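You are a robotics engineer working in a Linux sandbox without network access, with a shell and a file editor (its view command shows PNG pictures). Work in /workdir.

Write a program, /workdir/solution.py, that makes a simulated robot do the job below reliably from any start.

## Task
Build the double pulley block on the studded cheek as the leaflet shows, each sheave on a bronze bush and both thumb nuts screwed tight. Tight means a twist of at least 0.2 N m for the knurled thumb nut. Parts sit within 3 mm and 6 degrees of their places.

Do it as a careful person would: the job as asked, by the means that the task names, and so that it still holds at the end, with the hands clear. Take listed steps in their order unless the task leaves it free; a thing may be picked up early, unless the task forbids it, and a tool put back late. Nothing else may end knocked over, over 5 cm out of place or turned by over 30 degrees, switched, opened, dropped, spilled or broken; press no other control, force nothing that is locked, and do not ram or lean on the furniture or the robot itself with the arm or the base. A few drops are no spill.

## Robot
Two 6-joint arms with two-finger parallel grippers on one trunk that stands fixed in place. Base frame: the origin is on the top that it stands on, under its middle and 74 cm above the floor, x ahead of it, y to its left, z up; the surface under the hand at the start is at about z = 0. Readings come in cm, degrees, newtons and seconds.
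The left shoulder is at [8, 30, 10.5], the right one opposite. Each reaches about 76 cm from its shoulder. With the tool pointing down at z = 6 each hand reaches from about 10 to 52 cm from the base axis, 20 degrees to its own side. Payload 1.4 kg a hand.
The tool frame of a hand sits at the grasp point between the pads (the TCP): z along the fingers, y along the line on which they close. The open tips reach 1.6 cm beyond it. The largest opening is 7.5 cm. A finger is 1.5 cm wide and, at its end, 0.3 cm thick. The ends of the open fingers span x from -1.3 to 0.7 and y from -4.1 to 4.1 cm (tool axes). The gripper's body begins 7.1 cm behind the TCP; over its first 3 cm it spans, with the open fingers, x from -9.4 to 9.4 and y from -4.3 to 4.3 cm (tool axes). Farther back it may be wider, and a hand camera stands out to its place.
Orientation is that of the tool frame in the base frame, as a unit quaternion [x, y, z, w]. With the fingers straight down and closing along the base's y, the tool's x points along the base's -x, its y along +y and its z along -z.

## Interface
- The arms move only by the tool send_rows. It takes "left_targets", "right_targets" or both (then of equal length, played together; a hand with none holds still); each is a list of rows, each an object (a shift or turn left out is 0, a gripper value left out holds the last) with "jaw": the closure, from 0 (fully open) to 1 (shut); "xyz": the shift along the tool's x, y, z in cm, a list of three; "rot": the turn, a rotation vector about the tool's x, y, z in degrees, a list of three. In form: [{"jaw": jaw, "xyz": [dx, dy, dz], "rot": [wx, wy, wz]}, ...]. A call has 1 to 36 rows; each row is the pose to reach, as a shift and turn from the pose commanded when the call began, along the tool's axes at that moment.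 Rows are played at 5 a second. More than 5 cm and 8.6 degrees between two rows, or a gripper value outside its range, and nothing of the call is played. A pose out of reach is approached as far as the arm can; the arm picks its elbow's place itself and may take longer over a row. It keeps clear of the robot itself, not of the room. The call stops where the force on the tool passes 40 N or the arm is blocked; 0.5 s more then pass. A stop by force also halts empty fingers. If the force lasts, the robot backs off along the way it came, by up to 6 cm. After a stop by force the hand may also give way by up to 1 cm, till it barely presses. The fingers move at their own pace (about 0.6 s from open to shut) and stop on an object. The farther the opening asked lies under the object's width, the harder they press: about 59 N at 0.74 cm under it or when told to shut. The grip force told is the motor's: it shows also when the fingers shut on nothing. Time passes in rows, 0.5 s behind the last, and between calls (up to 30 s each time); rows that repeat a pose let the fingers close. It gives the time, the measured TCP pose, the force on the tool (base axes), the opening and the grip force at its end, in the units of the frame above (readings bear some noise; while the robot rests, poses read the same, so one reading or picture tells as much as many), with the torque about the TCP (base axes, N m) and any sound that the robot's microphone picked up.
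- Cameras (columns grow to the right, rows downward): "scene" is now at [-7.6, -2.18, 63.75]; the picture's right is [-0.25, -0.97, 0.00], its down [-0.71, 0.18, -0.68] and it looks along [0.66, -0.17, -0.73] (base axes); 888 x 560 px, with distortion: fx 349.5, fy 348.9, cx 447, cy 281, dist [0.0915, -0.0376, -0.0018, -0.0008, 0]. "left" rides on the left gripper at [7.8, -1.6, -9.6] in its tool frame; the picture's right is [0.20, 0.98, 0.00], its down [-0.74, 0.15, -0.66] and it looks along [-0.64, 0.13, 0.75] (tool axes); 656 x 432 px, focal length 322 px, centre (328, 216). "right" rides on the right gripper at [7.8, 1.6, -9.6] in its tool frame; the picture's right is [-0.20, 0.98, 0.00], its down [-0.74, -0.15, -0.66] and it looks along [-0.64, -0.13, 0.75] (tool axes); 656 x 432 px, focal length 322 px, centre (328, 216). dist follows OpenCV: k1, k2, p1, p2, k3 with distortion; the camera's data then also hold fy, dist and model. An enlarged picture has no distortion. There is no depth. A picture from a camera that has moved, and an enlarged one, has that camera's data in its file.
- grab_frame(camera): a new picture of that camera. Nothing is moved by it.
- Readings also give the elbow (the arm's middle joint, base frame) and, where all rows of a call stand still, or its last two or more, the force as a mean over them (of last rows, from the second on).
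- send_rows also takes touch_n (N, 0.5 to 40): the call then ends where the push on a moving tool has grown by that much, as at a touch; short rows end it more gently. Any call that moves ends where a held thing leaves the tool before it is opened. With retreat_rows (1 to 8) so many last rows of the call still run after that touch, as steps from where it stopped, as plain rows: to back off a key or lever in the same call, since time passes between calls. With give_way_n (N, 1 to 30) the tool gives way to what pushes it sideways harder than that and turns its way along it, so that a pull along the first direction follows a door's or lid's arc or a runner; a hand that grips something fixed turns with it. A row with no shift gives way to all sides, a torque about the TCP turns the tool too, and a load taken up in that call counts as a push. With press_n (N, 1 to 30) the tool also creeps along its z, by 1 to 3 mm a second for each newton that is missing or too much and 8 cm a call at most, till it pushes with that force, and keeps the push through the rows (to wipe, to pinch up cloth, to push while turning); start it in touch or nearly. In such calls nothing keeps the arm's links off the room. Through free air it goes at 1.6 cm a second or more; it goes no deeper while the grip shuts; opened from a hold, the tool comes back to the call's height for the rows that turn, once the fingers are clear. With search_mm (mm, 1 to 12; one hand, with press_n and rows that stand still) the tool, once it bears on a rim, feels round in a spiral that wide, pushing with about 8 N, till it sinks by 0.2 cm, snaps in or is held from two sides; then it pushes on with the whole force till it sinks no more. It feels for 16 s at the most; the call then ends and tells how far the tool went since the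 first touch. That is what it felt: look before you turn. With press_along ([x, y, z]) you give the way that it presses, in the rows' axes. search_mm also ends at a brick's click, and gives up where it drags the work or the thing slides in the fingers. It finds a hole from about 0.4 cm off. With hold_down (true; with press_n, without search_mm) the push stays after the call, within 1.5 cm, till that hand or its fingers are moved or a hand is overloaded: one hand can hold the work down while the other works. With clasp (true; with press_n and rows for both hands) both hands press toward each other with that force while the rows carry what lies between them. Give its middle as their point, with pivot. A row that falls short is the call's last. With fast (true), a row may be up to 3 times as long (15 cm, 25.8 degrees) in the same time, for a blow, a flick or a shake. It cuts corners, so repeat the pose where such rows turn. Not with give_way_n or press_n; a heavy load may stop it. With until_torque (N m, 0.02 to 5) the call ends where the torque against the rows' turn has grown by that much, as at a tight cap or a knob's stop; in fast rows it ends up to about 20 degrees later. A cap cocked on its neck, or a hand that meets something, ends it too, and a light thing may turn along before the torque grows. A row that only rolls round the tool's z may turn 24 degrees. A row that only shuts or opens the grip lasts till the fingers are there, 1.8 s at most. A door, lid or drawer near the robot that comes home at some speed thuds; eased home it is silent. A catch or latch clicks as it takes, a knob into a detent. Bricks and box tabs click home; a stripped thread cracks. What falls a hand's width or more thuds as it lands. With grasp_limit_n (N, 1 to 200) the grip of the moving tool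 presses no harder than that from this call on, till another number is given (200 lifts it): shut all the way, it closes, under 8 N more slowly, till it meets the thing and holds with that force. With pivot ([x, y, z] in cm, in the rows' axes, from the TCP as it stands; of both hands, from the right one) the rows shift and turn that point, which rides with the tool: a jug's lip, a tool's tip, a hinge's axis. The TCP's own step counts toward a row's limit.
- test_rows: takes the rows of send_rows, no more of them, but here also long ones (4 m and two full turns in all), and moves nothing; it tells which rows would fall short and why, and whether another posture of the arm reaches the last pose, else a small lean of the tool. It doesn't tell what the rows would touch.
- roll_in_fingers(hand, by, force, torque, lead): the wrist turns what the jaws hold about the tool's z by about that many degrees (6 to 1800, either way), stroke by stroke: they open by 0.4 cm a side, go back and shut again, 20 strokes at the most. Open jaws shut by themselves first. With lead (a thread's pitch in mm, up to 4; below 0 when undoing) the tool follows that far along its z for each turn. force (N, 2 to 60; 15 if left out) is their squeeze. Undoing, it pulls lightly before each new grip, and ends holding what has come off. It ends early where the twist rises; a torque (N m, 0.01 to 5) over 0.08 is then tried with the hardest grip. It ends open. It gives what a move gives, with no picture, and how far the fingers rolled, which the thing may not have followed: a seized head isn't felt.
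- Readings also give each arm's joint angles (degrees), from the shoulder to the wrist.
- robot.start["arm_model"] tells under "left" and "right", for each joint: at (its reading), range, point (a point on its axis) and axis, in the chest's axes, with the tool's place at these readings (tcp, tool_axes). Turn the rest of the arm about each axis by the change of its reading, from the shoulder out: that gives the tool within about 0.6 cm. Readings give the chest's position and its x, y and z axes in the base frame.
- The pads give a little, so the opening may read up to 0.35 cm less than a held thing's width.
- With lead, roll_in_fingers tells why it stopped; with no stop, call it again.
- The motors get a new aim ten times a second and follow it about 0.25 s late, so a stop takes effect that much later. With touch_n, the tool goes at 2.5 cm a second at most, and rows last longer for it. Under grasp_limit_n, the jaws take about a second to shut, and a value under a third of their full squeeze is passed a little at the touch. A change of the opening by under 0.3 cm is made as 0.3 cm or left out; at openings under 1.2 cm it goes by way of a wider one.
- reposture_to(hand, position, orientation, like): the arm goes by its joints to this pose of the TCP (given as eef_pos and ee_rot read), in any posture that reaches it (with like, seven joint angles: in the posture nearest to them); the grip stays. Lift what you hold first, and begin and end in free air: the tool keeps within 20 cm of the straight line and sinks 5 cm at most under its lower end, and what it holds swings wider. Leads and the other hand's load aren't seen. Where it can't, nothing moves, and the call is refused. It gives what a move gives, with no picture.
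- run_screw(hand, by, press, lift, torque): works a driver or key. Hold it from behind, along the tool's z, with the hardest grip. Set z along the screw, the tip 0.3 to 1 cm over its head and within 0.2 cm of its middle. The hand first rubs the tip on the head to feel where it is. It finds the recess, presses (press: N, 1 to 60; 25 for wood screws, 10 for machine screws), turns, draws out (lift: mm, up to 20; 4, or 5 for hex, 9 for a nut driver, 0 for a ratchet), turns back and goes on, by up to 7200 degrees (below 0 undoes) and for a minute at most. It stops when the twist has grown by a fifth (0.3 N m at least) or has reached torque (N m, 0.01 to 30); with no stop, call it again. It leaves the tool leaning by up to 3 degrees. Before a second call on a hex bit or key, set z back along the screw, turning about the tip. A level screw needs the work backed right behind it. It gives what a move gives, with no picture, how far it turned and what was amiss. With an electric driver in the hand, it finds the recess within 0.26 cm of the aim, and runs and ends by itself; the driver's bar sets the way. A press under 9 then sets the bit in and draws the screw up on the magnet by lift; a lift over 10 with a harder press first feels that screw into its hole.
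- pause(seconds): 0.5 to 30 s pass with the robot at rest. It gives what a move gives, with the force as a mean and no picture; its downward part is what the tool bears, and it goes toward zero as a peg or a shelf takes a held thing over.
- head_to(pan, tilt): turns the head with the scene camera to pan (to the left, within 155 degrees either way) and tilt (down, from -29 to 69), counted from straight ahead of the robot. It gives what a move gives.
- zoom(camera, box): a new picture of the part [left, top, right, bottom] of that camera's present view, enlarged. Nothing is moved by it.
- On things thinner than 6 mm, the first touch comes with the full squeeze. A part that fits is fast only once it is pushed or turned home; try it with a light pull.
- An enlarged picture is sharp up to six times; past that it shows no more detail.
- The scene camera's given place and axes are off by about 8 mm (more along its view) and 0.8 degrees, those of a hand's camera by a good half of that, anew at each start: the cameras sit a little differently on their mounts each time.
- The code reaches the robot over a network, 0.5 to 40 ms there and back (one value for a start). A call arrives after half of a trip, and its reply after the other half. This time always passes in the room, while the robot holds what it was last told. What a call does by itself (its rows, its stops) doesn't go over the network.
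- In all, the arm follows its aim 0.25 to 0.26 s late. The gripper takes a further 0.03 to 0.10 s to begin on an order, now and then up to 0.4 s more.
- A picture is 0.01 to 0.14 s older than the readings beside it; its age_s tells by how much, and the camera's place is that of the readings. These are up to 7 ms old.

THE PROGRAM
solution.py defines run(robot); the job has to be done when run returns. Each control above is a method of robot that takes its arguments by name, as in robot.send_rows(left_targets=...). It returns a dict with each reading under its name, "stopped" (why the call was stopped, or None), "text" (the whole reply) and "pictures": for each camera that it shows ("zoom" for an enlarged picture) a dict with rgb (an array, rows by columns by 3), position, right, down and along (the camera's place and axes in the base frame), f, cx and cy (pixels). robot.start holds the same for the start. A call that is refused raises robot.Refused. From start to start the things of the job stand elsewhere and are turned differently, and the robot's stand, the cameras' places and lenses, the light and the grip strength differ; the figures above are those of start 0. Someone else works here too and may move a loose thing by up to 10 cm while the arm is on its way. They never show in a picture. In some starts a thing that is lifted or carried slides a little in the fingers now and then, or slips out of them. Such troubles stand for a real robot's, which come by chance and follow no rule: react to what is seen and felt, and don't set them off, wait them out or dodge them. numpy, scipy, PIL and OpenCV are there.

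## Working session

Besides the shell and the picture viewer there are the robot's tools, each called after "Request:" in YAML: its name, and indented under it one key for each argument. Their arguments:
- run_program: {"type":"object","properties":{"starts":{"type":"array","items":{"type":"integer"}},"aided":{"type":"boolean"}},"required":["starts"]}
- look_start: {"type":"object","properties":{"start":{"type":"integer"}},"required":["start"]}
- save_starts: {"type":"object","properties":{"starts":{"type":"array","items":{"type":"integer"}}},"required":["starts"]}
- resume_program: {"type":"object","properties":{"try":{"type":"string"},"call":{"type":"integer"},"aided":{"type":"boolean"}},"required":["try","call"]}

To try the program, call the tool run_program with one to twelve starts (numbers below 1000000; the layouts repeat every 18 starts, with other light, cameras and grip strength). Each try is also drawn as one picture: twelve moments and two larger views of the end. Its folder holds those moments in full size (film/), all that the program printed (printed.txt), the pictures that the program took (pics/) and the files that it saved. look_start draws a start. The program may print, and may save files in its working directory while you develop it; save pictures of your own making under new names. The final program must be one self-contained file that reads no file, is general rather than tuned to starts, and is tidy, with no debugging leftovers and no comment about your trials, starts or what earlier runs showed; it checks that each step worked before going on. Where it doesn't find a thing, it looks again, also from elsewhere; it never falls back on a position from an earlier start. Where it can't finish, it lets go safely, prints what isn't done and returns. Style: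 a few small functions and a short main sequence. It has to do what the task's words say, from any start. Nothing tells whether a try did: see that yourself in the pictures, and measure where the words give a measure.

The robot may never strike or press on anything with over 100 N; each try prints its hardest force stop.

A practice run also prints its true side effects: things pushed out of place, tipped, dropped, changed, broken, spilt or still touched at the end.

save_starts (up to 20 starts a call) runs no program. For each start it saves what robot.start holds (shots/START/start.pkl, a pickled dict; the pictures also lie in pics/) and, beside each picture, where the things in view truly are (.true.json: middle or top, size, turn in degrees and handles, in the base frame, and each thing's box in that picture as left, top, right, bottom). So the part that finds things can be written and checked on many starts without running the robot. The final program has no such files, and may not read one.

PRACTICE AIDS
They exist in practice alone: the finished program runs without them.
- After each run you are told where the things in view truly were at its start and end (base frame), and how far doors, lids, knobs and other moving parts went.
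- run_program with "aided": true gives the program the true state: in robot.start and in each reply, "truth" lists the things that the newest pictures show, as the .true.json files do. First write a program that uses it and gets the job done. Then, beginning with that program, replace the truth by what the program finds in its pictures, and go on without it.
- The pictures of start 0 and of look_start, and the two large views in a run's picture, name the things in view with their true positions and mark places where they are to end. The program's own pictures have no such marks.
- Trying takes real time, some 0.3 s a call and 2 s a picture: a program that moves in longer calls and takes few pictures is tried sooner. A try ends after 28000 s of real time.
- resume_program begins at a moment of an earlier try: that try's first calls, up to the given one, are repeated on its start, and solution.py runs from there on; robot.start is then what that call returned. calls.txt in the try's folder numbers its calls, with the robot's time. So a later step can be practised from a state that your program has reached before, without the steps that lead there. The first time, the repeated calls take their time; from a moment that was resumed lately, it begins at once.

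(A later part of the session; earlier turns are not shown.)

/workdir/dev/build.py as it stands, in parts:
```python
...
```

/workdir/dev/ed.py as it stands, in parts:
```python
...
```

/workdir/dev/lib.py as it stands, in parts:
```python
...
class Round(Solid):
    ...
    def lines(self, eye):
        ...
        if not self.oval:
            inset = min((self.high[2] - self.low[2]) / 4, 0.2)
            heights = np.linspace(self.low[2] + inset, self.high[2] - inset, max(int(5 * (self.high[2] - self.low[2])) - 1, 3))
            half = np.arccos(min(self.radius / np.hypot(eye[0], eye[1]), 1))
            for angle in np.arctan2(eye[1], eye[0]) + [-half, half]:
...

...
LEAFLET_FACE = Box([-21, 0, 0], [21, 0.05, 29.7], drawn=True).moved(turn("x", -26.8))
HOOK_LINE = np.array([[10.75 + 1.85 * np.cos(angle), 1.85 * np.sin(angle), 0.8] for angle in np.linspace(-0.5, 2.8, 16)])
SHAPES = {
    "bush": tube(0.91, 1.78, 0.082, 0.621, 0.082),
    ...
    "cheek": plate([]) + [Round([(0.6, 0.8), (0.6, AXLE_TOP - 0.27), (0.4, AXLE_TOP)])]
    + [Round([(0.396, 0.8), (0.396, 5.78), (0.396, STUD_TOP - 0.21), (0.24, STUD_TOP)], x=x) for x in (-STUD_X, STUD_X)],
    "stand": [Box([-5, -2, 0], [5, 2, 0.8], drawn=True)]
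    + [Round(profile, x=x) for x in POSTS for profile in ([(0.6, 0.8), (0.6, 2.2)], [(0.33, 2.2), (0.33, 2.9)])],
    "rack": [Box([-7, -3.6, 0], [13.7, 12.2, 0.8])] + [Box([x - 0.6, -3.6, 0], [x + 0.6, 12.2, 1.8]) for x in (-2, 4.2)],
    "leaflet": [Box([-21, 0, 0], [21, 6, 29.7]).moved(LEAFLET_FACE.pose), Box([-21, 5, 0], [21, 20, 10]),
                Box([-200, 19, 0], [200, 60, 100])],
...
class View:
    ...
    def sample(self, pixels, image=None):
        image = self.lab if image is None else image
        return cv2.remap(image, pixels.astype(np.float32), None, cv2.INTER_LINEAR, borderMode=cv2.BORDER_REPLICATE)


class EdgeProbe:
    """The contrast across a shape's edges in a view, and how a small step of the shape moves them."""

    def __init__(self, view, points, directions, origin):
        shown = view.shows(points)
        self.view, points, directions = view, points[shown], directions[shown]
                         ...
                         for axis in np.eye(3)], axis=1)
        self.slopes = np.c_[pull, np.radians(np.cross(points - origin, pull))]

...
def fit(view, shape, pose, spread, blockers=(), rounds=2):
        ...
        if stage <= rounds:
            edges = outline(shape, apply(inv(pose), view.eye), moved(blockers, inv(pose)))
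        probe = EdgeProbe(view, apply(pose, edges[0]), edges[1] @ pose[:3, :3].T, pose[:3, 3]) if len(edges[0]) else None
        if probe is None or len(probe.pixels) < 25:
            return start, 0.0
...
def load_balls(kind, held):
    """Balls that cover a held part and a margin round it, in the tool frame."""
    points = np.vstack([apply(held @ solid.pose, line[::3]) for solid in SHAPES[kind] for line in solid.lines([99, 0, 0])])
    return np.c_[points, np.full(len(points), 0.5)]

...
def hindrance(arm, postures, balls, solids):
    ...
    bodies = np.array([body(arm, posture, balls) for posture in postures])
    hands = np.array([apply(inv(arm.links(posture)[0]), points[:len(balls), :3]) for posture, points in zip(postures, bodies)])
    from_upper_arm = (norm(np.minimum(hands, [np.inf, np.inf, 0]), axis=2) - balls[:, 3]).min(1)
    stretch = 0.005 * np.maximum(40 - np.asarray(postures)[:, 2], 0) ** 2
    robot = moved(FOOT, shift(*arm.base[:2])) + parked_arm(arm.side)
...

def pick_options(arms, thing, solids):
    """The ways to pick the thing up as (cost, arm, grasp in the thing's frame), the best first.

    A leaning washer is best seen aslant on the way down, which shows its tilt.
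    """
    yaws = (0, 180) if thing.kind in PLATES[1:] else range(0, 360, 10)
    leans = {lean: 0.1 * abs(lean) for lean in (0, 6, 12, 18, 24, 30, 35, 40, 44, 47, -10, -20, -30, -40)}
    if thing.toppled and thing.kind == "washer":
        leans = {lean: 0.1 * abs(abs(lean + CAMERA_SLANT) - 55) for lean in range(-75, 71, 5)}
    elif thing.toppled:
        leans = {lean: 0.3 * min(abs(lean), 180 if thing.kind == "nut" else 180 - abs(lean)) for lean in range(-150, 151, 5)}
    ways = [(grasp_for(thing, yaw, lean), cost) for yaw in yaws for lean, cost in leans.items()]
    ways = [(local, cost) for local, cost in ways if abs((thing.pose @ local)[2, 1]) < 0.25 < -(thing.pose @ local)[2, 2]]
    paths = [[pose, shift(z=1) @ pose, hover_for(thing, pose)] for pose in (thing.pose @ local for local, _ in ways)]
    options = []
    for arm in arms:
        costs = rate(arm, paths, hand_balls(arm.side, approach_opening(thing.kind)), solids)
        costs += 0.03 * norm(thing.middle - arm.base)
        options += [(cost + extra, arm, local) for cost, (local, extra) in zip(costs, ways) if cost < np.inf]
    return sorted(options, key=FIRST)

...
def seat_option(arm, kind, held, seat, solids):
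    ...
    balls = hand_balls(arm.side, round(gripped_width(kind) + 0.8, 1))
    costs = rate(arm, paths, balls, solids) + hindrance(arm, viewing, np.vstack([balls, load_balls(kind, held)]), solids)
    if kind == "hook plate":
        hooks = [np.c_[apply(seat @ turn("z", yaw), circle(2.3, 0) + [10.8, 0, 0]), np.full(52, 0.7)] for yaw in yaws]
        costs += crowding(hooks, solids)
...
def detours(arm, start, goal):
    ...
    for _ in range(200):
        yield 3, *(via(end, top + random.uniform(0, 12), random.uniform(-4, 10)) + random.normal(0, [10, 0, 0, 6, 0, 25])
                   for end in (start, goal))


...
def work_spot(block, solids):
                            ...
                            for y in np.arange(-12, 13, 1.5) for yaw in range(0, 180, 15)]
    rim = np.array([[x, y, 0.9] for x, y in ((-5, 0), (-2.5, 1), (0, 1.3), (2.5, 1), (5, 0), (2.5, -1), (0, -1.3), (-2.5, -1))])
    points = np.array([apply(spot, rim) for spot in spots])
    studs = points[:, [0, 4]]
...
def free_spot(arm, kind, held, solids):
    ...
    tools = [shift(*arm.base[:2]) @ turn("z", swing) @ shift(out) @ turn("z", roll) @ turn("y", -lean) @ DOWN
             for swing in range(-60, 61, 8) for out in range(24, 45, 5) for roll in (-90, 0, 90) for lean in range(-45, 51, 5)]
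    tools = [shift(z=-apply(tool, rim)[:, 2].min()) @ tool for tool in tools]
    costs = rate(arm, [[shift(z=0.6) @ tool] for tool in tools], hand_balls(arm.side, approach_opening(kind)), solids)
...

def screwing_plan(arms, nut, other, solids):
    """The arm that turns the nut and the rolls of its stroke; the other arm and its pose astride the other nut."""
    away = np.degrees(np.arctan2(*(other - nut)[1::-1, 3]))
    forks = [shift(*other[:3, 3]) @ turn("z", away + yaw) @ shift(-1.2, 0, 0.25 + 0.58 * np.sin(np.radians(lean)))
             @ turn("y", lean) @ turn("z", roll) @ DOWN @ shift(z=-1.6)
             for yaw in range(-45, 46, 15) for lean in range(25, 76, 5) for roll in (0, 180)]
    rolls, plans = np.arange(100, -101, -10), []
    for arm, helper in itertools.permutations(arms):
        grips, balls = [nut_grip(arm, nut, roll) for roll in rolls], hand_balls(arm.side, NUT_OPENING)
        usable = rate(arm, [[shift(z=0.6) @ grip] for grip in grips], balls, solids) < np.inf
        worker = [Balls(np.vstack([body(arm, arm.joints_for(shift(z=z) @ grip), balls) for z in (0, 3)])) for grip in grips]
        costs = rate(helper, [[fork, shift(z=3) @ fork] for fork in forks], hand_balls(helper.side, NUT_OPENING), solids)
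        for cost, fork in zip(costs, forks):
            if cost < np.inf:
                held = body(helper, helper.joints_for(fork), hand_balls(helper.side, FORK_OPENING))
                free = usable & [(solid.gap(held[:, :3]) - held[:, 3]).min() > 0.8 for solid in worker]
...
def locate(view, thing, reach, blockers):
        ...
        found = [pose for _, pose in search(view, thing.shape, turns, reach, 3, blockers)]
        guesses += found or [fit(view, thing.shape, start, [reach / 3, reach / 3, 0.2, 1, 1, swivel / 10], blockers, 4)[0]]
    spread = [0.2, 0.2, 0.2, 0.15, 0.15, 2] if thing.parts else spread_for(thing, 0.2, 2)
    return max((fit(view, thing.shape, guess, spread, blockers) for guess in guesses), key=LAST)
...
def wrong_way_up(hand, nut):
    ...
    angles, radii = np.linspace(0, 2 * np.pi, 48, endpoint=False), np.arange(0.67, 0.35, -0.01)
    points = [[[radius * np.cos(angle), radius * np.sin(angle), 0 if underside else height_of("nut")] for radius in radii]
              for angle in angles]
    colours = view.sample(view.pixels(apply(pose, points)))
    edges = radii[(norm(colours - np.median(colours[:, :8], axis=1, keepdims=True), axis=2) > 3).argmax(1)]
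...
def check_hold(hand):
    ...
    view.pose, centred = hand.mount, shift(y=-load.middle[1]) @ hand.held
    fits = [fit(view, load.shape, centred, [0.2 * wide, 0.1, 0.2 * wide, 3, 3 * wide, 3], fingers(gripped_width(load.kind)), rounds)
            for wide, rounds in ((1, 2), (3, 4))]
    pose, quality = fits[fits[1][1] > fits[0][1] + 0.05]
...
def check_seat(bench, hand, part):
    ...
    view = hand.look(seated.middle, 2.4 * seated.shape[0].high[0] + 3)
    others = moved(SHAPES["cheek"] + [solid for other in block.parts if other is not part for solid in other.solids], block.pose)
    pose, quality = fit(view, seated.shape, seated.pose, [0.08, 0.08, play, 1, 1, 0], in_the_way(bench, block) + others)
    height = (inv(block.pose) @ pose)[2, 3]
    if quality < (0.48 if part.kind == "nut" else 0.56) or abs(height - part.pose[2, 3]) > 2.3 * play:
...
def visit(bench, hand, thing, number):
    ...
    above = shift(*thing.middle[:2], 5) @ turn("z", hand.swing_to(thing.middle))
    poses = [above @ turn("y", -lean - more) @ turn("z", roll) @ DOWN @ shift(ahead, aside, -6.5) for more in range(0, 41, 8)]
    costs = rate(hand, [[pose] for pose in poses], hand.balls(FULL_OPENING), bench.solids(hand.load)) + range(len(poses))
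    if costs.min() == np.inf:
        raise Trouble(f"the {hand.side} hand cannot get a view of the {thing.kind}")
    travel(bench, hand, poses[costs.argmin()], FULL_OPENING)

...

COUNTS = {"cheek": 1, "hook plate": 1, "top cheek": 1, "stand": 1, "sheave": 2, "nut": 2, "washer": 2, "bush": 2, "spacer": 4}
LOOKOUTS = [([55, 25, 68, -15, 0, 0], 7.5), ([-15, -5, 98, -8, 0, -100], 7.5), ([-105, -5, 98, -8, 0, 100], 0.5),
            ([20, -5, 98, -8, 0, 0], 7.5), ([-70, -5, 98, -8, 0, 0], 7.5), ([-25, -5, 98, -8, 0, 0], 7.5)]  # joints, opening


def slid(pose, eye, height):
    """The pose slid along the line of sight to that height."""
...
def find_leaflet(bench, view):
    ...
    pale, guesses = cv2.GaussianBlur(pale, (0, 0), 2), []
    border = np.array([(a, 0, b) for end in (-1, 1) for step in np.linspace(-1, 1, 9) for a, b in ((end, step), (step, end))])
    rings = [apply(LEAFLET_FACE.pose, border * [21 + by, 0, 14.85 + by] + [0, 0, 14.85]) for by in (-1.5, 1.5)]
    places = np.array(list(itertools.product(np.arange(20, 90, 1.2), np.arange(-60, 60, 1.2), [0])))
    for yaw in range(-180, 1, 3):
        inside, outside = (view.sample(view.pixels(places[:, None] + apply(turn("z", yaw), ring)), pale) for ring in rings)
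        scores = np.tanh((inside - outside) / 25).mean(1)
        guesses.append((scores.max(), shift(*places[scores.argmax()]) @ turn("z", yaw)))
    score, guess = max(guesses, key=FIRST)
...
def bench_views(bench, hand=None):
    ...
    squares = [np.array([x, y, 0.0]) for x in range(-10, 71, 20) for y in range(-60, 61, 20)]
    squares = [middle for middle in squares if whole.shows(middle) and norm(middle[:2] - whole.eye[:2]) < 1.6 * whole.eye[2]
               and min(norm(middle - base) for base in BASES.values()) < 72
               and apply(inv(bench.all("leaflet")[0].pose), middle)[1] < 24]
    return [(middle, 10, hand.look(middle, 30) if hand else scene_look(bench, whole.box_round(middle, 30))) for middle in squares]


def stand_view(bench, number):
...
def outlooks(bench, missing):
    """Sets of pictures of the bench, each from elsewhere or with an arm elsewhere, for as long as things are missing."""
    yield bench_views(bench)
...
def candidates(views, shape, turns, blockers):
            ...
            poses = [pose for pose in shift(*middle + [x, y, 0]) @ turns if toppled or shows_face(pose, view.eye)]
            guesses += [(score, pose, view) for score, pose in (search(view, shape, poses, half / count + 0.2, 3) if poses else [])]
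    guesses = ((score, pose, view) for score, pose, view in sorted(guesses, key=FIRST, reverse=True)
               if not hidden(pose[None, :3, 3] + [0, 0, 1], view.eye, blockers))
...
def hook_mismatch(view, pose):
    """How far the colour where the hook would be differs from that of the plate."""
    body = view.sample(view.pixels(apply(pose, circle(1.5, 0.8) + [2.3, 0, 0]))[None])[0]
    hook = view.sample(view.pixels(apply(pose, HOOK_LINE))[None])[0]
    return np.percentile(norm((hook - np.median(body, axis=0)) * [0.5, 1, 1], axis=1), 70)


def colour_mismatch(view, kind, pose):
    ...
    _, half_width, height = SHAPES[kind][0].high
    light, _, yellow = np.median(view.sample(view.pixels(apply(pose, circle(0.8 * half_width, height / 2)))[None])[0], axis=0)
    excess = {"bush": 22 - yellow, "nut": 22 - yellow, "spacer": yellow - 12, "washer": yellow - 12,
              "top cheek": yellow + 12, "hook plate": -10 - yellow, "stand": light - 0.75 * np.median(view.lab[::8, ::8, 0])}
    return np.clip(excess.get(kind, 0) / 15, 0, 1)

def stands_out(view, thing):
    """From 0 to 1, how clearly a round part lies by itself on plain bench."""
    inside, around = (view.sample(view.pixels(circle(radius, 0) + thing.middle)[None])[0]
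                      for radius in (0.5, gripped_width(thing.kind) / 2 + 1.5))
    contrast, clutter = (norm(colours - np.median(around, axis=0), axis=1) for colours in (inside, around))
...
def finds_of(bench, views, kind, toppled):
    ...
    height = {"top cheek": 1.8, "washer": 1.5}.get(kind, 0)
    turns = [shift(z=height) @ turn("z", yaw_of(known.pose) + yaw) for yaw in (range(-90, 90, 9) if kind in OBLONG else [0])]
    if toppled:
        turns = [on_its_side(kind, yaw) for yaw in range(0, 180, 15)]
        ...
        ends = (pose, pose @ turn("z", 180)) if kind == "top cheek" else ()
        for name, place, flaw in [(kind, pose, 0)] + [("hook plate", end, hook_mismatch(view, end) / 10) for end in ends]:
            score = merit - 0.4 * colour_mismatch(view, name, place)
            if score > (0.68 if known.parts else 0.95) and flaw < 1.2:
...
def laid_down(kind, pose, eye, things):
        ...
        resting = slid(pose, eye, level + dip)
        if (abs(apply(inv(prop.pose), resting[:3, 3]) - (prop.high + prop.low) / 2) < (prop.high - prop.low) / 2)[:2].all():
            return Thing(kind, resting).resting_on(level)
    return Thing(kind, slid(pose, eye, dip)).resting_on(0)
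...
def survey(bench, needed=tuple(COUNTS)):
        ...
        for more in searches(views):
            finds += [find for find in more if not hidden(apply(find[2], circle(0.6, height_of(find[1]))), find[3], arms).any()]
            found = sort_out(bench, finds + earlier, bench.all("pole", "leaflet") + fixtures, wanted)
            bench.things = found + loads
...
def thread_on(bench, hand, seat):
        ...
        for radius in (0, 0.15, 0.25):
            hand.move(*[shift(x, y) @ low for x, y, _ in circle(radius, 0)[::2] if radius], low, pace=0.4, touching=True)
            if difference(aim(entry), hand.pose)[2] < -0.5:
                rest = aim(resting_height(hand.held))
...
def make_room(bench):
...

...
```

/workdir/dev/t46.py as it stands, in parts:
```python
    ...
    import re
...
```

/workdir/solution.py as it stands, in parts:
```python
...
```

```bash
cd /workdir && export PYTHONPATH=dev:$PYTHONPATH OMP_NUM_THREADS=1; cp -r dev/src dev/src_ctx7a; cp dev/lib.py dev/lib_pre.py; python3 - <<'EOF'
from ed import sub
sub(2,'''            inset = min((self.high[2] - self.low[2]) / 4, 0.2)
            heights = np.linspace(self.low[2] + inset, self.high[2] - inset, max(int(5 * (self.high[2] - self.low[2])) - 1, 3))
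''','''            length = self.high[2] - self.low[2]
            inset = min(length / 4, 0.2)
            heights = np.linspace(self.low[2] + inset, self.high[2] - inset, max(int(5 * length) - 1, 3))
''')
sub(2,'''HOOK_LINE = np.array([[10.75 + 1.85 * np.cos(angle), 1.85 * np.sin(angle), 0.8] for angle in np.linspace(-0.5, 2.8, 16)])
''','''HOOK_LINE = np.array([[10.75 + 1.85 * np.cos(a), 1.85 * np.sin(a), 0.8] for a in np.linspace(-0.5, 2.8, 16)])
STUD = [(0.396, 0.8), (0.396, 5.78), (0.396, STUD_TOP - 0.21), (0.24, STUD_TOP)]
''')
sub(2,'''    + [Round([(0.396, 0.8), (0.396, 5.78), (0.396, STUD_TOP - 0.21), (0.24, STUD_TOP)], x=x) for x in (-STUD_X, STUD_X)],''',
'''    + [Round(STUD, x=x) for x in (-STUD_X, STUD_X)],''')
sub(2,'''    "rack": [Box([-7, -3.6, 0], [13.7, 12.2, 0.8])] + [Box(''','''    "rack": [Box([-7, -3.6, 0], [13.7, 12.2, 0.8])]
    + [Box(''')
sub(3,'''        probe = EdgeProbe(view, apply(pose, edges[0]), edges[1] @ pose[:3, :3].T, pose[:3, 3]) if len(edges[0]) else None
''','''        probe = EdgeProbe(view, pose, points, directions) if len(points) else None
''')
sub(3,"            edges = outline(shape,","            points, directions = outline(shape,")
sub(3,'''    def __init__(self, view, points, directions, origin):
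        shown''','''    def __init__(self, view, pose, points, directions):
        points, directions = apply(pose, points), directions @ pose[:3, :3].T
        shown''')
sub(3,"np.cross(points - origin, pull)","np.cross(points - pose[:3, 3], pull)")
sub(3,'''borderMode=cv2.BORDER_REPLICATE)
''','''borderMode=cv2.BORDER_REPLICATE)

    def colours(self, points):
        return self.sample(self.pixels(points)[None])[0]
''')
sub(5,'''    points = np.vstack([apply(held @ solid.pose, line[::3]) for solid in SHAPES[kind] for line in solid.lines([99, 0, 0])])
''','''    points = np.vstack([apply(solid.pose, line[::3])
                        for solid in moved(SHAPES[kind], held) for line in solid.lines([99, 0, 0])])
''')
sub(5,'''    hands = np.array([apply(inv(arm.links(posture)[0]), points[:len(balls), :3]) for posture, points in zip(postures, bodies)])
''','''    hands = np.array([apply(inv(arm.links(posture)[0]), points[:len(balls), :3])
                      for posture, points in zip(postures, bodies)])
''')
sub(5,'''def pick_options(arms, thing, solids):
    """The ways to pick the thing up as (cost, arm, grasp in the thing's frame), the best first.

    A leaning washer is best seen aslant on the way down, which shows its tilt.
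    """
    yaws = (0, 180) if thing.kind in PLATES[1:] else range(0, 360, 10)
    leans = {lean: 0.1 * abs(lean) for lean in (0, 6, 12, 18, 24, 30, 35, 40, 44, 47, -10, -20, -30, -40)}
    if thing.toppled and thing.kind == "washer":
        leans = {lean: 0.1 * abs(abs(lean + CAMERA_SLANT) - 55) for lean in range(-75, 71, 5)}
    elif thing.toppled:
        leans = {lean: 0.3 * min(abs(lean), 180 if thing.kind == "nut" else 180 - abs(lean)) for lean in range(-150, 151, 5)}
    ways = [(grasp_for(thing, yaw, lean), cost) for yaw in yaws for lean, cost in leans.items()]
    ways = [(local, cost) for local, cost in ways if abs((thing.pose @ local)[2, 1]) < 0.25 < -(thing.pose @ local)[2, 2]]
    paths = [[pose, shift(z=1) @ pose, hover_for(thing, pose)] for pose in (thing.pose @ local for local, _ in ways)]
    options = []
    for arm in arms:
        costs = rate(arm, paths, hand_balls(arm.side, approach_opening(thing.kind)), solids)
        costs += 0.03 * norm(thing.middle - arm.base)
        options += [(cost + extra, arm, local) for cost, (local, extra) in zip(costs, ways) if cost < np.inf]
''','''def lean_costs(thing):
    """The cost of each angle between the fingers and the thing's axis.

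    A leaning washer is best seen aslant, which shows its tilt. Only the nut has to be taken from its top end.
    """
    if not thing.toppled:
        return {lean: 0.1 * abs(lean) for lean in (0, 6, 12, 18, 24, 30, 35, 40, 44, 47, -10, -20, -30, -40)}
    if thing.kind == "washer":
        return {lean: 0.1 * abs(abs(lean + CAMERA_SLANT) - 55) for lean in range(-75, 71, 5)}
    ends = (0,) if thing.kind == "nut" else (0, 180)
    return {lean: 0.3 * min(abs(abs(lean) - end) for end in ends) for lean in range(-150, 151, 5)}


def pick_options(arms, thing, solids):
    """The ways to pick the thing up as (cost, arm, grasp in the thing's frame), the best first."""
    yaws = (0, 180) if thing.kind in PLATES[1:] else range(0, 360, 10)
    ways = [(grasp_for(thing, yaw, lean), cost) for yaw in yaws for lean, cost in lean_costs(thing).items()]
    ways = [(local, cost) for local, cost in ways
            if abs((thing.pose @ local)[2, 1]) < 0.25 < -(thing.pose @ local)[2, 2]]
    paths = [[pose, shift(z=1) @ pose, hover_for(thing, pose)] for pose in (thing.pose @ local for local, _ in ways)]
    options = []
    for arm in arms:
        costs = rate(arm, paths, hand_balls(arm.side, approach_opening(thing.kind)), solids)
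        costs += 0.03 * norm(thing.middle - arm.base)
        options += [(cost + extra, arm, local) for cost, (local, extra) in zip(costs, ways) if cost < np.inf]
''')
sub(5,'''    costs = rate(arm, paths, balls, solids) + hindrance(arm, viewing, np.vstack([balls, load_balls(kind, held)]), solids)
''','''    costs = rate(arm, paths, balls, solids)
    costs += hindrance(arm, viewing, np.vstack([balls, load_balls(kind, held)]), solids)
''')
sub(5,'''        yield 3, *(via(end, top + random.uniform(0, 12), random.uniform(-4, 10)) + random.normal(0, [10, 0, 0, 6, 0, 25])
                   for end in (start, goal))
''','''        vias = [via(end, top + random.uniform(0, 12), random.uniform(-4, 10)) for end in (start, goal)]
        yield 3, *random.normal(vias, [10, 0, 0, 6, 0, 25])
''')
sub(5,'''    rim = np.array([[x, y, 0.9] for x, y in ((-5, 0), (-2.5, 1), (0, 1.3), (2.5, 1), (5, 0), (2.5, -1), (0, -1.3), (-2.5, -1))])
''','''    rim = [[sign * x, sign * y, 0.9] for sign in (1, -1) for x, y in ((-5, 0), (-2.5, 1), (0, 1.3), (2.5, 1))]
''')
sub(5,'''             for swing in range(-60, 61, 8) for out in range(24, 45, 5) for roll in (-90, 0, 90) for lean in range(-45, 51, 5)]''',
'''             for swing in range(-60, 61, 8) for out in range(24, 45, 5)
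             for roll in (-90, 0, 90) for lean in range(-45, 51, 5)]''')
sub(5,'''def screwing_plan(arms, nut, other, solids):
    """The arm that turns the nut and the rolls of its stroke; the other arm and its pose astride the other nut."""
    away = np.degrees(np.arctan2(*(other - nut)[1::-1, 3]))
    forks = [shift(*other[:3, 3]) @ turn("z", away + yaw) @ shift(-1.2, 0, 0.25 + 0.58 * np.sin(np.radians(lean)))
             @ turn("y", lean) @ turn("z", roll) @ DOWN @ shift(z=-1.6)
             for yaw in range(-45, 46, 15) for lean in range(25, 76, 5) for roll in (0, 180)]
    rolls, plans = np.arange(100, -101, -10), []
''','''def fork_poses(nut, away):
    """Tool poses with the fingers astride a nut on its stud, coming from about that direction."""
    return [shift(*nut[:3, 3]) @ turn("z", away + yaw) @ shift(-1.2, 0, 0.25 + 0.58 * np.sin(np.radians(lean)))
            @ turn("y", lean) @ turn("z", roll) @ DOWN @ shift(z=-1.6)
            for yaw in range(-45, 46, 15) for lean in range(25, 76, 5) for roll in (0, 180)]


def screwing_plan(arms, nut, other, solids):
    """The arm that turns the nut and the rolls of its stroke; the other arm and its pose astride the other nut."""
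    away = np.degrees(np.arctan2(*(other - nut)[1::-1, 3]))
    forks, rolls, plans = fork_poses(other, away), np.arange(100, -101, -10), []
''')
sub(5,'''        worker = [Balls(np.vstack([body(arm, arm.joints_for(shift(z=z) @ grip), balls) for z in (0, 3)])) for grip in grips]
        costs = rate(helper, [[fork, shift(z=3) @ fork] for fork in forks], hand_balls(helper.side, NUT_OPENING), solids)
        for cost, fork in zip(costs, forks):
''','''        worker = [Balls(np.vstack([body(arm, arm.joints_for(shift(z=z) @ grip), balls) for z in (0, 3)]))
                  for grip in grips]
        paths = [[fork, shift(z=3) @ fork] for fork in forks]
        for cost, fork in zip(rate(helper, paths, hand_balls(helper.side, NUT_OPENING), solids), forks):
''')
sub(6,'''        guesses += found or [fit(view, thing.shape, start, [reach / 3, reach / 3, 0.2, 1, 1, swivel / 10], blockers, 4)[0]]
''','''        wide = [reach / 3, reach / 3, 0.2, 1, 1, swivel / 10]
        guesses += found or [fit(view, thing.shape, start, wide, blockers, rounds=4)[0]]
''')
sub(6,'''    points = [[[radius * np.cos(angle), radius * np.sin(angle), 0 if underside else height_of("nut")] for radius in radii]
              for angle in angles]
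''','''    face = 0 if underside else height_of("nut")
    points = [[[radius * np.cos(angle), radius * np.sin(angle), face] for radius in radii] for angle in angles]
''')
sub(6,'''    fits = [fit(view, load.shape, centred, [0.2 * wide, 0.1, 0.2 * wide, 3, 3 * wide, 3], fingers(gripped_width(load.kind)), rounds)
''','''    pads = fingers(gripped_width(load.kind))
    fits = [fit(view, load.shape, centred, [0.2 * wide, 0.1, 0.2 * wide, 3, 3 * wide, 3], pads, rounds)
''')
sub(6,'''    others = moved(SHAPES["cheek"] + [solid for other in block.parts if other is not part for solid in other.solids], block.pose)
    pose, quality = fit(view, seated.shape, seated.pose, [0.08, 0.08, play, 1, 1, 0], in_the_way(bench, block) + others)
''','''    others = SHAPES["cheek"] + [solid for other in block.parts if other is not part for solid in other.solids]
    blockers = in_the_way(bench, block) + moved(others, block.pose)
    pose, quality = fit(view, seated.shape, seated.pose, [0.08, 0.08, play, 1, 1, 0], blockers)
''')
sub(6,'''    poses = [above @ turn("y", -lean - more) @ turn("z", roll) @ DOWN @ shift(ahead, aside, -6.5) for more in range(0, 41, 8)]
    costs = rate(hand, [[pose] for pose in poses], hand.balls(FULL_OPENING), bench.solids(hand.load)) + range(len(poses))
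''','''    poses = [above @ turn("y", -lean - more) @ turn("z", roll) @ DOWN @ shift(ahead, aside, -6.5)
             for more in range(0, 41, 8)]
    costs = rate(hand, [[pose] for pose in poses], hand.balls(FULL_OPENING), bench.solids(hand.load))
    costs += range(len(poses))
''')
sub(6,'''COUNTS = {"cheek": 1, "hook plate": 1, "top cheek": 1, "stand": 1, "sheave": 2, "nut": 2, "washer": 2, "bush": 2, "spacer": 4}
LOOKOUTS = [([55, 25, 68, -15, 0, 0], 7.5), ([-15, -5, 98, -8, 0, -100], 7.5), ([-105, -5, 98, -8, 0, 100], 0.5),
            ([20, -5, 98, -8, 0, 0], 7.5), ([-70, -5, 98, -8, 0, 0], 7.5), ([-25, -5, 98, -8, 0, 0], 7.5)]  # joints, opening
''','''COUNTS = {"cheek": 1, "hook plate": 1, "top cheek": 1, "stand": 1,
          "sheave": 2, "nut": 2, "washer": 2, "bush": 2, "spacer": 4}
# The right arm's joint angles and opening for looking over the bench; the left arm mirrors them.
LOOKOUTS = [([55, 25, 68, -15, 0, 0], 7.5), ([-15, -5, 98, -8, 0, -100], 7.5), ([-105, -5, 98, -8, 0, 100], 0.5),
            ([20, -5, 98, -8, 0, 0], 7.5), ([-70, -5, 98, -8, 0, 0], 7.5), ([-25, -5, 98, -8, 0, 0], 7.5)]
''')
sub(6,'''    border = np.array([(a, 0, b) for end in (-1, 1) for step in np.linspace(-1, 1, 9) for a, b in ((end, step), (step, end))])
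''','''    steps = np.linspace(-1, 1, 9)
    border = np.array([(a, 0, b) for end in (-1, 1) for step in steps for a, b in ((end, step), (step, end))])
''')
sub(6,'''        inside, outside = (view.sample(view.pixels(places[:, None] + apply(turn("z", yaw), ring)), pale) for ring in rings)
''','''        inside, outside = (view.sample(view.pixels(places[:, None] + apply(turn("z", yaw), ring)), pale)
                           for ring in rings)
''')
sub(6,'''    squares = [middle for middle in squares if whole.shows(middle) and norm(middle[:2] - whole.eye[:2]) < 1.6 * whole.eye[2]
''','''    squares = [middle for middle in squares
               if whole.shows(middle) and norm(middle[:2] - whole.eye[:2]) < 1.6 * whole.eye[2]
''')
sub(6,'''    return [(middle, 10, hand.look(middle, 30) if hand else scene_look(bench, whole.box_round(middle, 30))) for middle in squares]
''','''    return [(middle, 10, hand.look(middle, 30) if hand else scene_look(bench, whole.box_round(middle, 30)))
            for middle in squares]
''')
sub(6,"each from elsewhere or with an arm elsewhere, for as long as things are missing.","each from elsewhere or with an arm elsewhere, while things are missing.")
sub(6,'''            guesses += [(score, pose, view) for score, pose in (search(view, shape, poses, half / count + 0.2, 3) if poses else [])]
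''','''            if poses:
                guesses += [(score, pose, view) for score, pose in search(view, shape, poses, half / count + 0.2, 3)]
''')
sub(6,'''    body = view.sample(view.pixels(apply(pose, circle(1.5, 0.8) + [2.3, 0, 0]))[None])[0]
    hook = view.sample(view.pixels(apply(pose, HOOK_LINE))[None])[0]
    return np.percentile(norm((hook - np.median(body, axis=0)) * [0.5, 1, 1], axis=1), 70)
''','''    face, hook = (view.colours(apply(pose, points)) for points in (circle(1.5, 0.8) + [2.3, 0, 0], HOOK_LINE))
    return np.percentile(norm((hook - np.median(face, axis=0)) * [0.5, 1, 1], axis=1), 70)
''')
sub(6,'''np.median(view.sample(view.pixels(apply(pose, circle(0.8 * half_width, height / 2)))[None])[0], axis=0)''','''np.median(view.colours(apply(pose, circle(0.8 * half_width, height / 2))), axis=0)''')
sub(6,'''              "top cheek": yellow + 12, "hook plate": -10 - yellow, "stand": light''','''              "top cheek": yellow + 12, "hook plate": -10 - yellow,
              "stand": light''')
sub(6,'''    inside, around = (view.sample(view.pixels(circle(radius, 0) + thing.middle)[None])[0]
''','''    inside, around = (view.colours(circle(radius, 0) + thing.middle)
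''')
sub(6,'''    turns = [shift(z=height) @ turn("z", yaw_of(known.pose) + yaw) for yaw in (range(-90, 90, 9) if kind in OBLONG else [0])]
''','''    yaws = range(-90, 90, 9) if kind in OBLONG else [0]
    turns = [shift(z=height) @ turn("z", yaw_of(known.pose) + yaw) for yaw in yaws]
''')
sub(6,'''        for name, place, flaw in [(kind, pose, 0)] + [("hook plate", end, hook_mismatch(view, end) / 10) for end in ends]:
''','''        hooks = [("hook plate", end, hook_mismatch(view, end) / 10) for end in ends]
        for name, place, flaw in [(kind, pose, 0)] + hooks:
''')
sub(6,'''        if (abs(apply(inv(prop.pose), resting[:3, 3]) - (prop.high + prop.low) / 2) < (prop.high - prop.low) / 2)[:2].all():
''','''        over = apply(inv(prop.pose), resting[:3, 3])
        if ((prop.low < over) & (over < prop.high))[:2].all():
''')
sub(6,'''            finds += [find for find in more if not hidden(apply(find[2], circle(0.6, height_of(find[1]))), find[3], arms).any()]
''','''            finds += [(merit, kind, pose, eye) for merit, kind, pose, eye in more
                      if not hidden(apply(pose, circle(0.6, height_of(kind))), eye, arms).any()]
''')
sub(7,'''            hand.move(*[shift(x, y) @ low for x, y, _ in circle(radius, 0)[::2] if radius], low, pace=0.4, touching=True)
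''','''            wiggle = [shift(x, y) @ low for x, y, _ in circle(radius, 0)[::2] if radius]
            hand.move(*wiggle, low, pace=0.4, touching=True)
''')
sub(7,'''        hand.move(*[hand.tool_pose(joints) for a, b in zip(corners, corners[1:]) for joints in np.linspace(a, b, 6)[1:]])
''','''        postures = [joints for a, b in zip(corners, corners[1:]) for joints in np.linspace(a, b, 6)[1:]]
        hand.move(*map(hand.tool_pose, postures))
''')
EOF
python3 dev/build.py;  awk 'length>120 {print substr(FILENAME,9,1)":"FNR": "$0}' dev/src/*.py
python3 - <<'EOF'
import ast,builtins,re
src=open('/workdir/dev/lib.py').read(); tree=ast.parse(src)
top=set()
for n in tree.body:
    if isinstance(n,(ast.FunctionDef,ast.ClassDef)): top.add(n.name)
    elif isinstance(n,ast.Assign):
        for t in n.targets: top|={x.id for x in ast.walk(t) if isinstance(x,ast.Name)}
    elif isinstance(n,(ast.Import,ast.ImportFrom)): top|={(a.asname or a.name) for a in n.names}
print('unused',[t for t in top if len(re.findall(r'\b'+t+r'\b',src))<2])
for f in ast.walk(tree):
    if isinstance(f,ast.ClassDef):
        for m in f.body:
            if isinstance(m,ast.FunctionDef) and len(re.findall(r'\b'+m.name+r'\b',src))<2: print('unused method',m.name)
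for f in tree.body:
    for g in ([f] if isinstance(f,ast.FunctionDef) else [m for m in f.body if isinstance(m,ast.FunctionDef)] if isinstance(f,ast.ClassDef) else []):
        loc={x.id for x in ast.walk(g) if isinstance(x,ast.Name) and isinstance(x.ctx,ast.Store)}|{a.arg for x in ast.walk(g) if isinstance(x,ast.arguments) for a in x.args+x.kwonlyargs+[y for y in (x.vararg,x.kwarg) if y]}|{x.name for x in ast.walk(g) if isinstance(x,(ast.FunctionDef,ast.ExceptHandler))}
        used={x.id for x in ast.walk(g) if isinstance(x,ast.Name) and isinstance(x.ctx,ast.Load)}
        u=used-loc-top-set(dir(builtins))
        if u: print('undefined',g.name,u)
        un=loc-used-{'_','self',g.name,None}
        if un: print('unused local',g.name,un)
        sh=(loc-{g.name})&top
        if sh: print('shadows',g.name,sh)
        if g.end_lineno-g.lineno>27: print('long',g.name,g.end_lineno-g.lineno)
EOF
```

```text
1641 lines
unused []
unused local lines {'eye'}
unused local lines {'eye'}
shadows screwing_plan {'stroke', 'run'}
long survey 32
long thread_on 31
```

```bash
cd /workdir && export PYTHONPATH=dev:$PYTHONPATH OMP_NUM_THREADS=1; python3 - <<'EOF'
from ed import sub
sub(5,'''                stroke = max((rolls[free & (np.cumsum(~free) == run)] for run in range(len(rolls))), key=len)
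                if len(stroke) > 4:
                    askew = abs(fork[:2, 1] @ turn("z", away)[:2, 0])
                    plans.append((cost + 60 / len(stroke) + 2 * askew**2 + 2 * fork[2, 2], arm, stroke, helper, fork))
''','''                sweep = max((rolls[free & (np.cumsum(~free) == gaps)] for gaps in range(len(rolls))), key=len)
                if len(sweep) > 4:
                    askew = abs(fork[:2, 1] @ turn("z", away)[:2, 0])
                    plans.append((cost + 60 / len(sweep) + 2 * askew**2 + 2 * fork[2, 2], arm, sweep, helper, fork))
''')
sub(7,'''    """Draws the arms in and swings them aside, and turns the head to the bench."""
''','''    """Turns the head to the bench, and draws the arms in and swings them aside."""
    bench.robot.head_to(pan=bench.robot.start["head pan, tilt"][0], tilt=54)
''')
sub(7,'''        hand.move(*map(hand.tool_pose, postures))
    bench.robot.head_to(pan=bench.robot.start["head pan, tilt"][0], tilt=54)
''','''        hand.move(*map(hand.tool_pose, postures))
''')
sub(7,'''    bench = Bench(robot)
    make_room(bench)
    left = list(itertools.dropwhile(lambda step: attempt(bench, step[1]), STEPS))
''','''    bench = Bench(robot)
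    with contextlib.suppress(Trouble):
        make_room(bench)
    undone = [name for name, _ in itertools.dropwhile(lambda step: attempt(bench, step[1]), STEPS)]
''')
sub(7,'''    print("Not done: " + ", ".join(name for name, _ in left) if left else "The block''','''    print("Not done: " + ", ".join(undone) if undone else "The block''')
EOF
python3 dev/build.py; sed -i 's/B.setbacks=0; out=\[\]/B.setbacks=0; B.refuted=[]; B.sighted=set(); out=[]/' dev/t25.py
(python3 dev/t25.py 0 0 1 > /tmp/a.txt 2>&1 &) ; cat > dev/t48.py <<'EOF'
# offline first survey on saved scene pictures vs truth
from t46 import *
import re
class R:
    def __init__(s,run):
        s.idx=pv.index(run); s.k=iter(sorted(s.idx))
for run in sys.argv[1:]:
    s=int(run.split('start')[1]); n=int(re.search(r'\[(\d+) \d+\]  SORT',open(f'runs/{run}/log.txt').read()).group(1))
    B,_=pickle.load(open(f'runs/{run}/cp_0.pkl','rb')); idx=pv.index(run); p=load(idx[min(idx)][:-4]+'png')
    B.things.append(find_leaflet(B,View(p,camera_pose(p)))); V=scene_views(run,4,n)
    for _,_,v in V: v.pose=B.scene_error@v.pose
    lib.outlooks=lambda b,m: iter([V]); survey(B)
    TH=true_things(s); o=[]
    for t in B.things[2:]:
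        if t.kind in('rack','stand'): continue
        o.append('%s%.1f'%(t.kind[:2],min(apart(t.pose,T) for k,T,_ in TH if k==t.kind)))
    print(run,'rise %.1f'%B.scene_error[2,3],len(o),*o,flush=True)
EOF
python3 dev/t48.py 039_start133 039_start144 039_start128; sleep 20; cat /tmp/a.txt
```

```text
1642 lines
039_start133 rise 2.2 15 ch0.8 ho0.7 to0.7 sh0.4 bu0.5 sh0.4 nu0.4 nu0.6 wa0.3 sp0.5 wa0.2 sp0.5 bu0.5 sp0.4 sp0.3
039_start144 rise 0.5 15 ch0.2 ho0.6 to0.7 sh0.2 nu0.6 wa0.5 sh0.4 sp0.2 wa0.4 sp0.4 nu0.3 bu0.4 bu0.3 sp0.7 sp0.4
039_start128 rise 0.0 15 ch1.5 ho1.7 to1.9 nu1.6 sh1.6 sh1.7 nu1.4 bu1.6 wa1.7 sp1.7 bu1.4 sp1.5 wa1.6 sp1.5 sp1.7
0 (20,3,120) chR buR shR spL spR hoR buL/10 shL spL spR toR waR waR/6 nuR nuR Tr110/70 Tl200/60 32s
1 (22,2,141) buR shL spR spR hoR/12 buR shR spR spR toR/30 waR waR/6 nuR nuR/24 Tr140/70 Tl200/60 31s
```

```bash
cd /workdir && python3 dev/build.py final && cp solution.py dev/final_v1.py
```

```text
1642 lines
```

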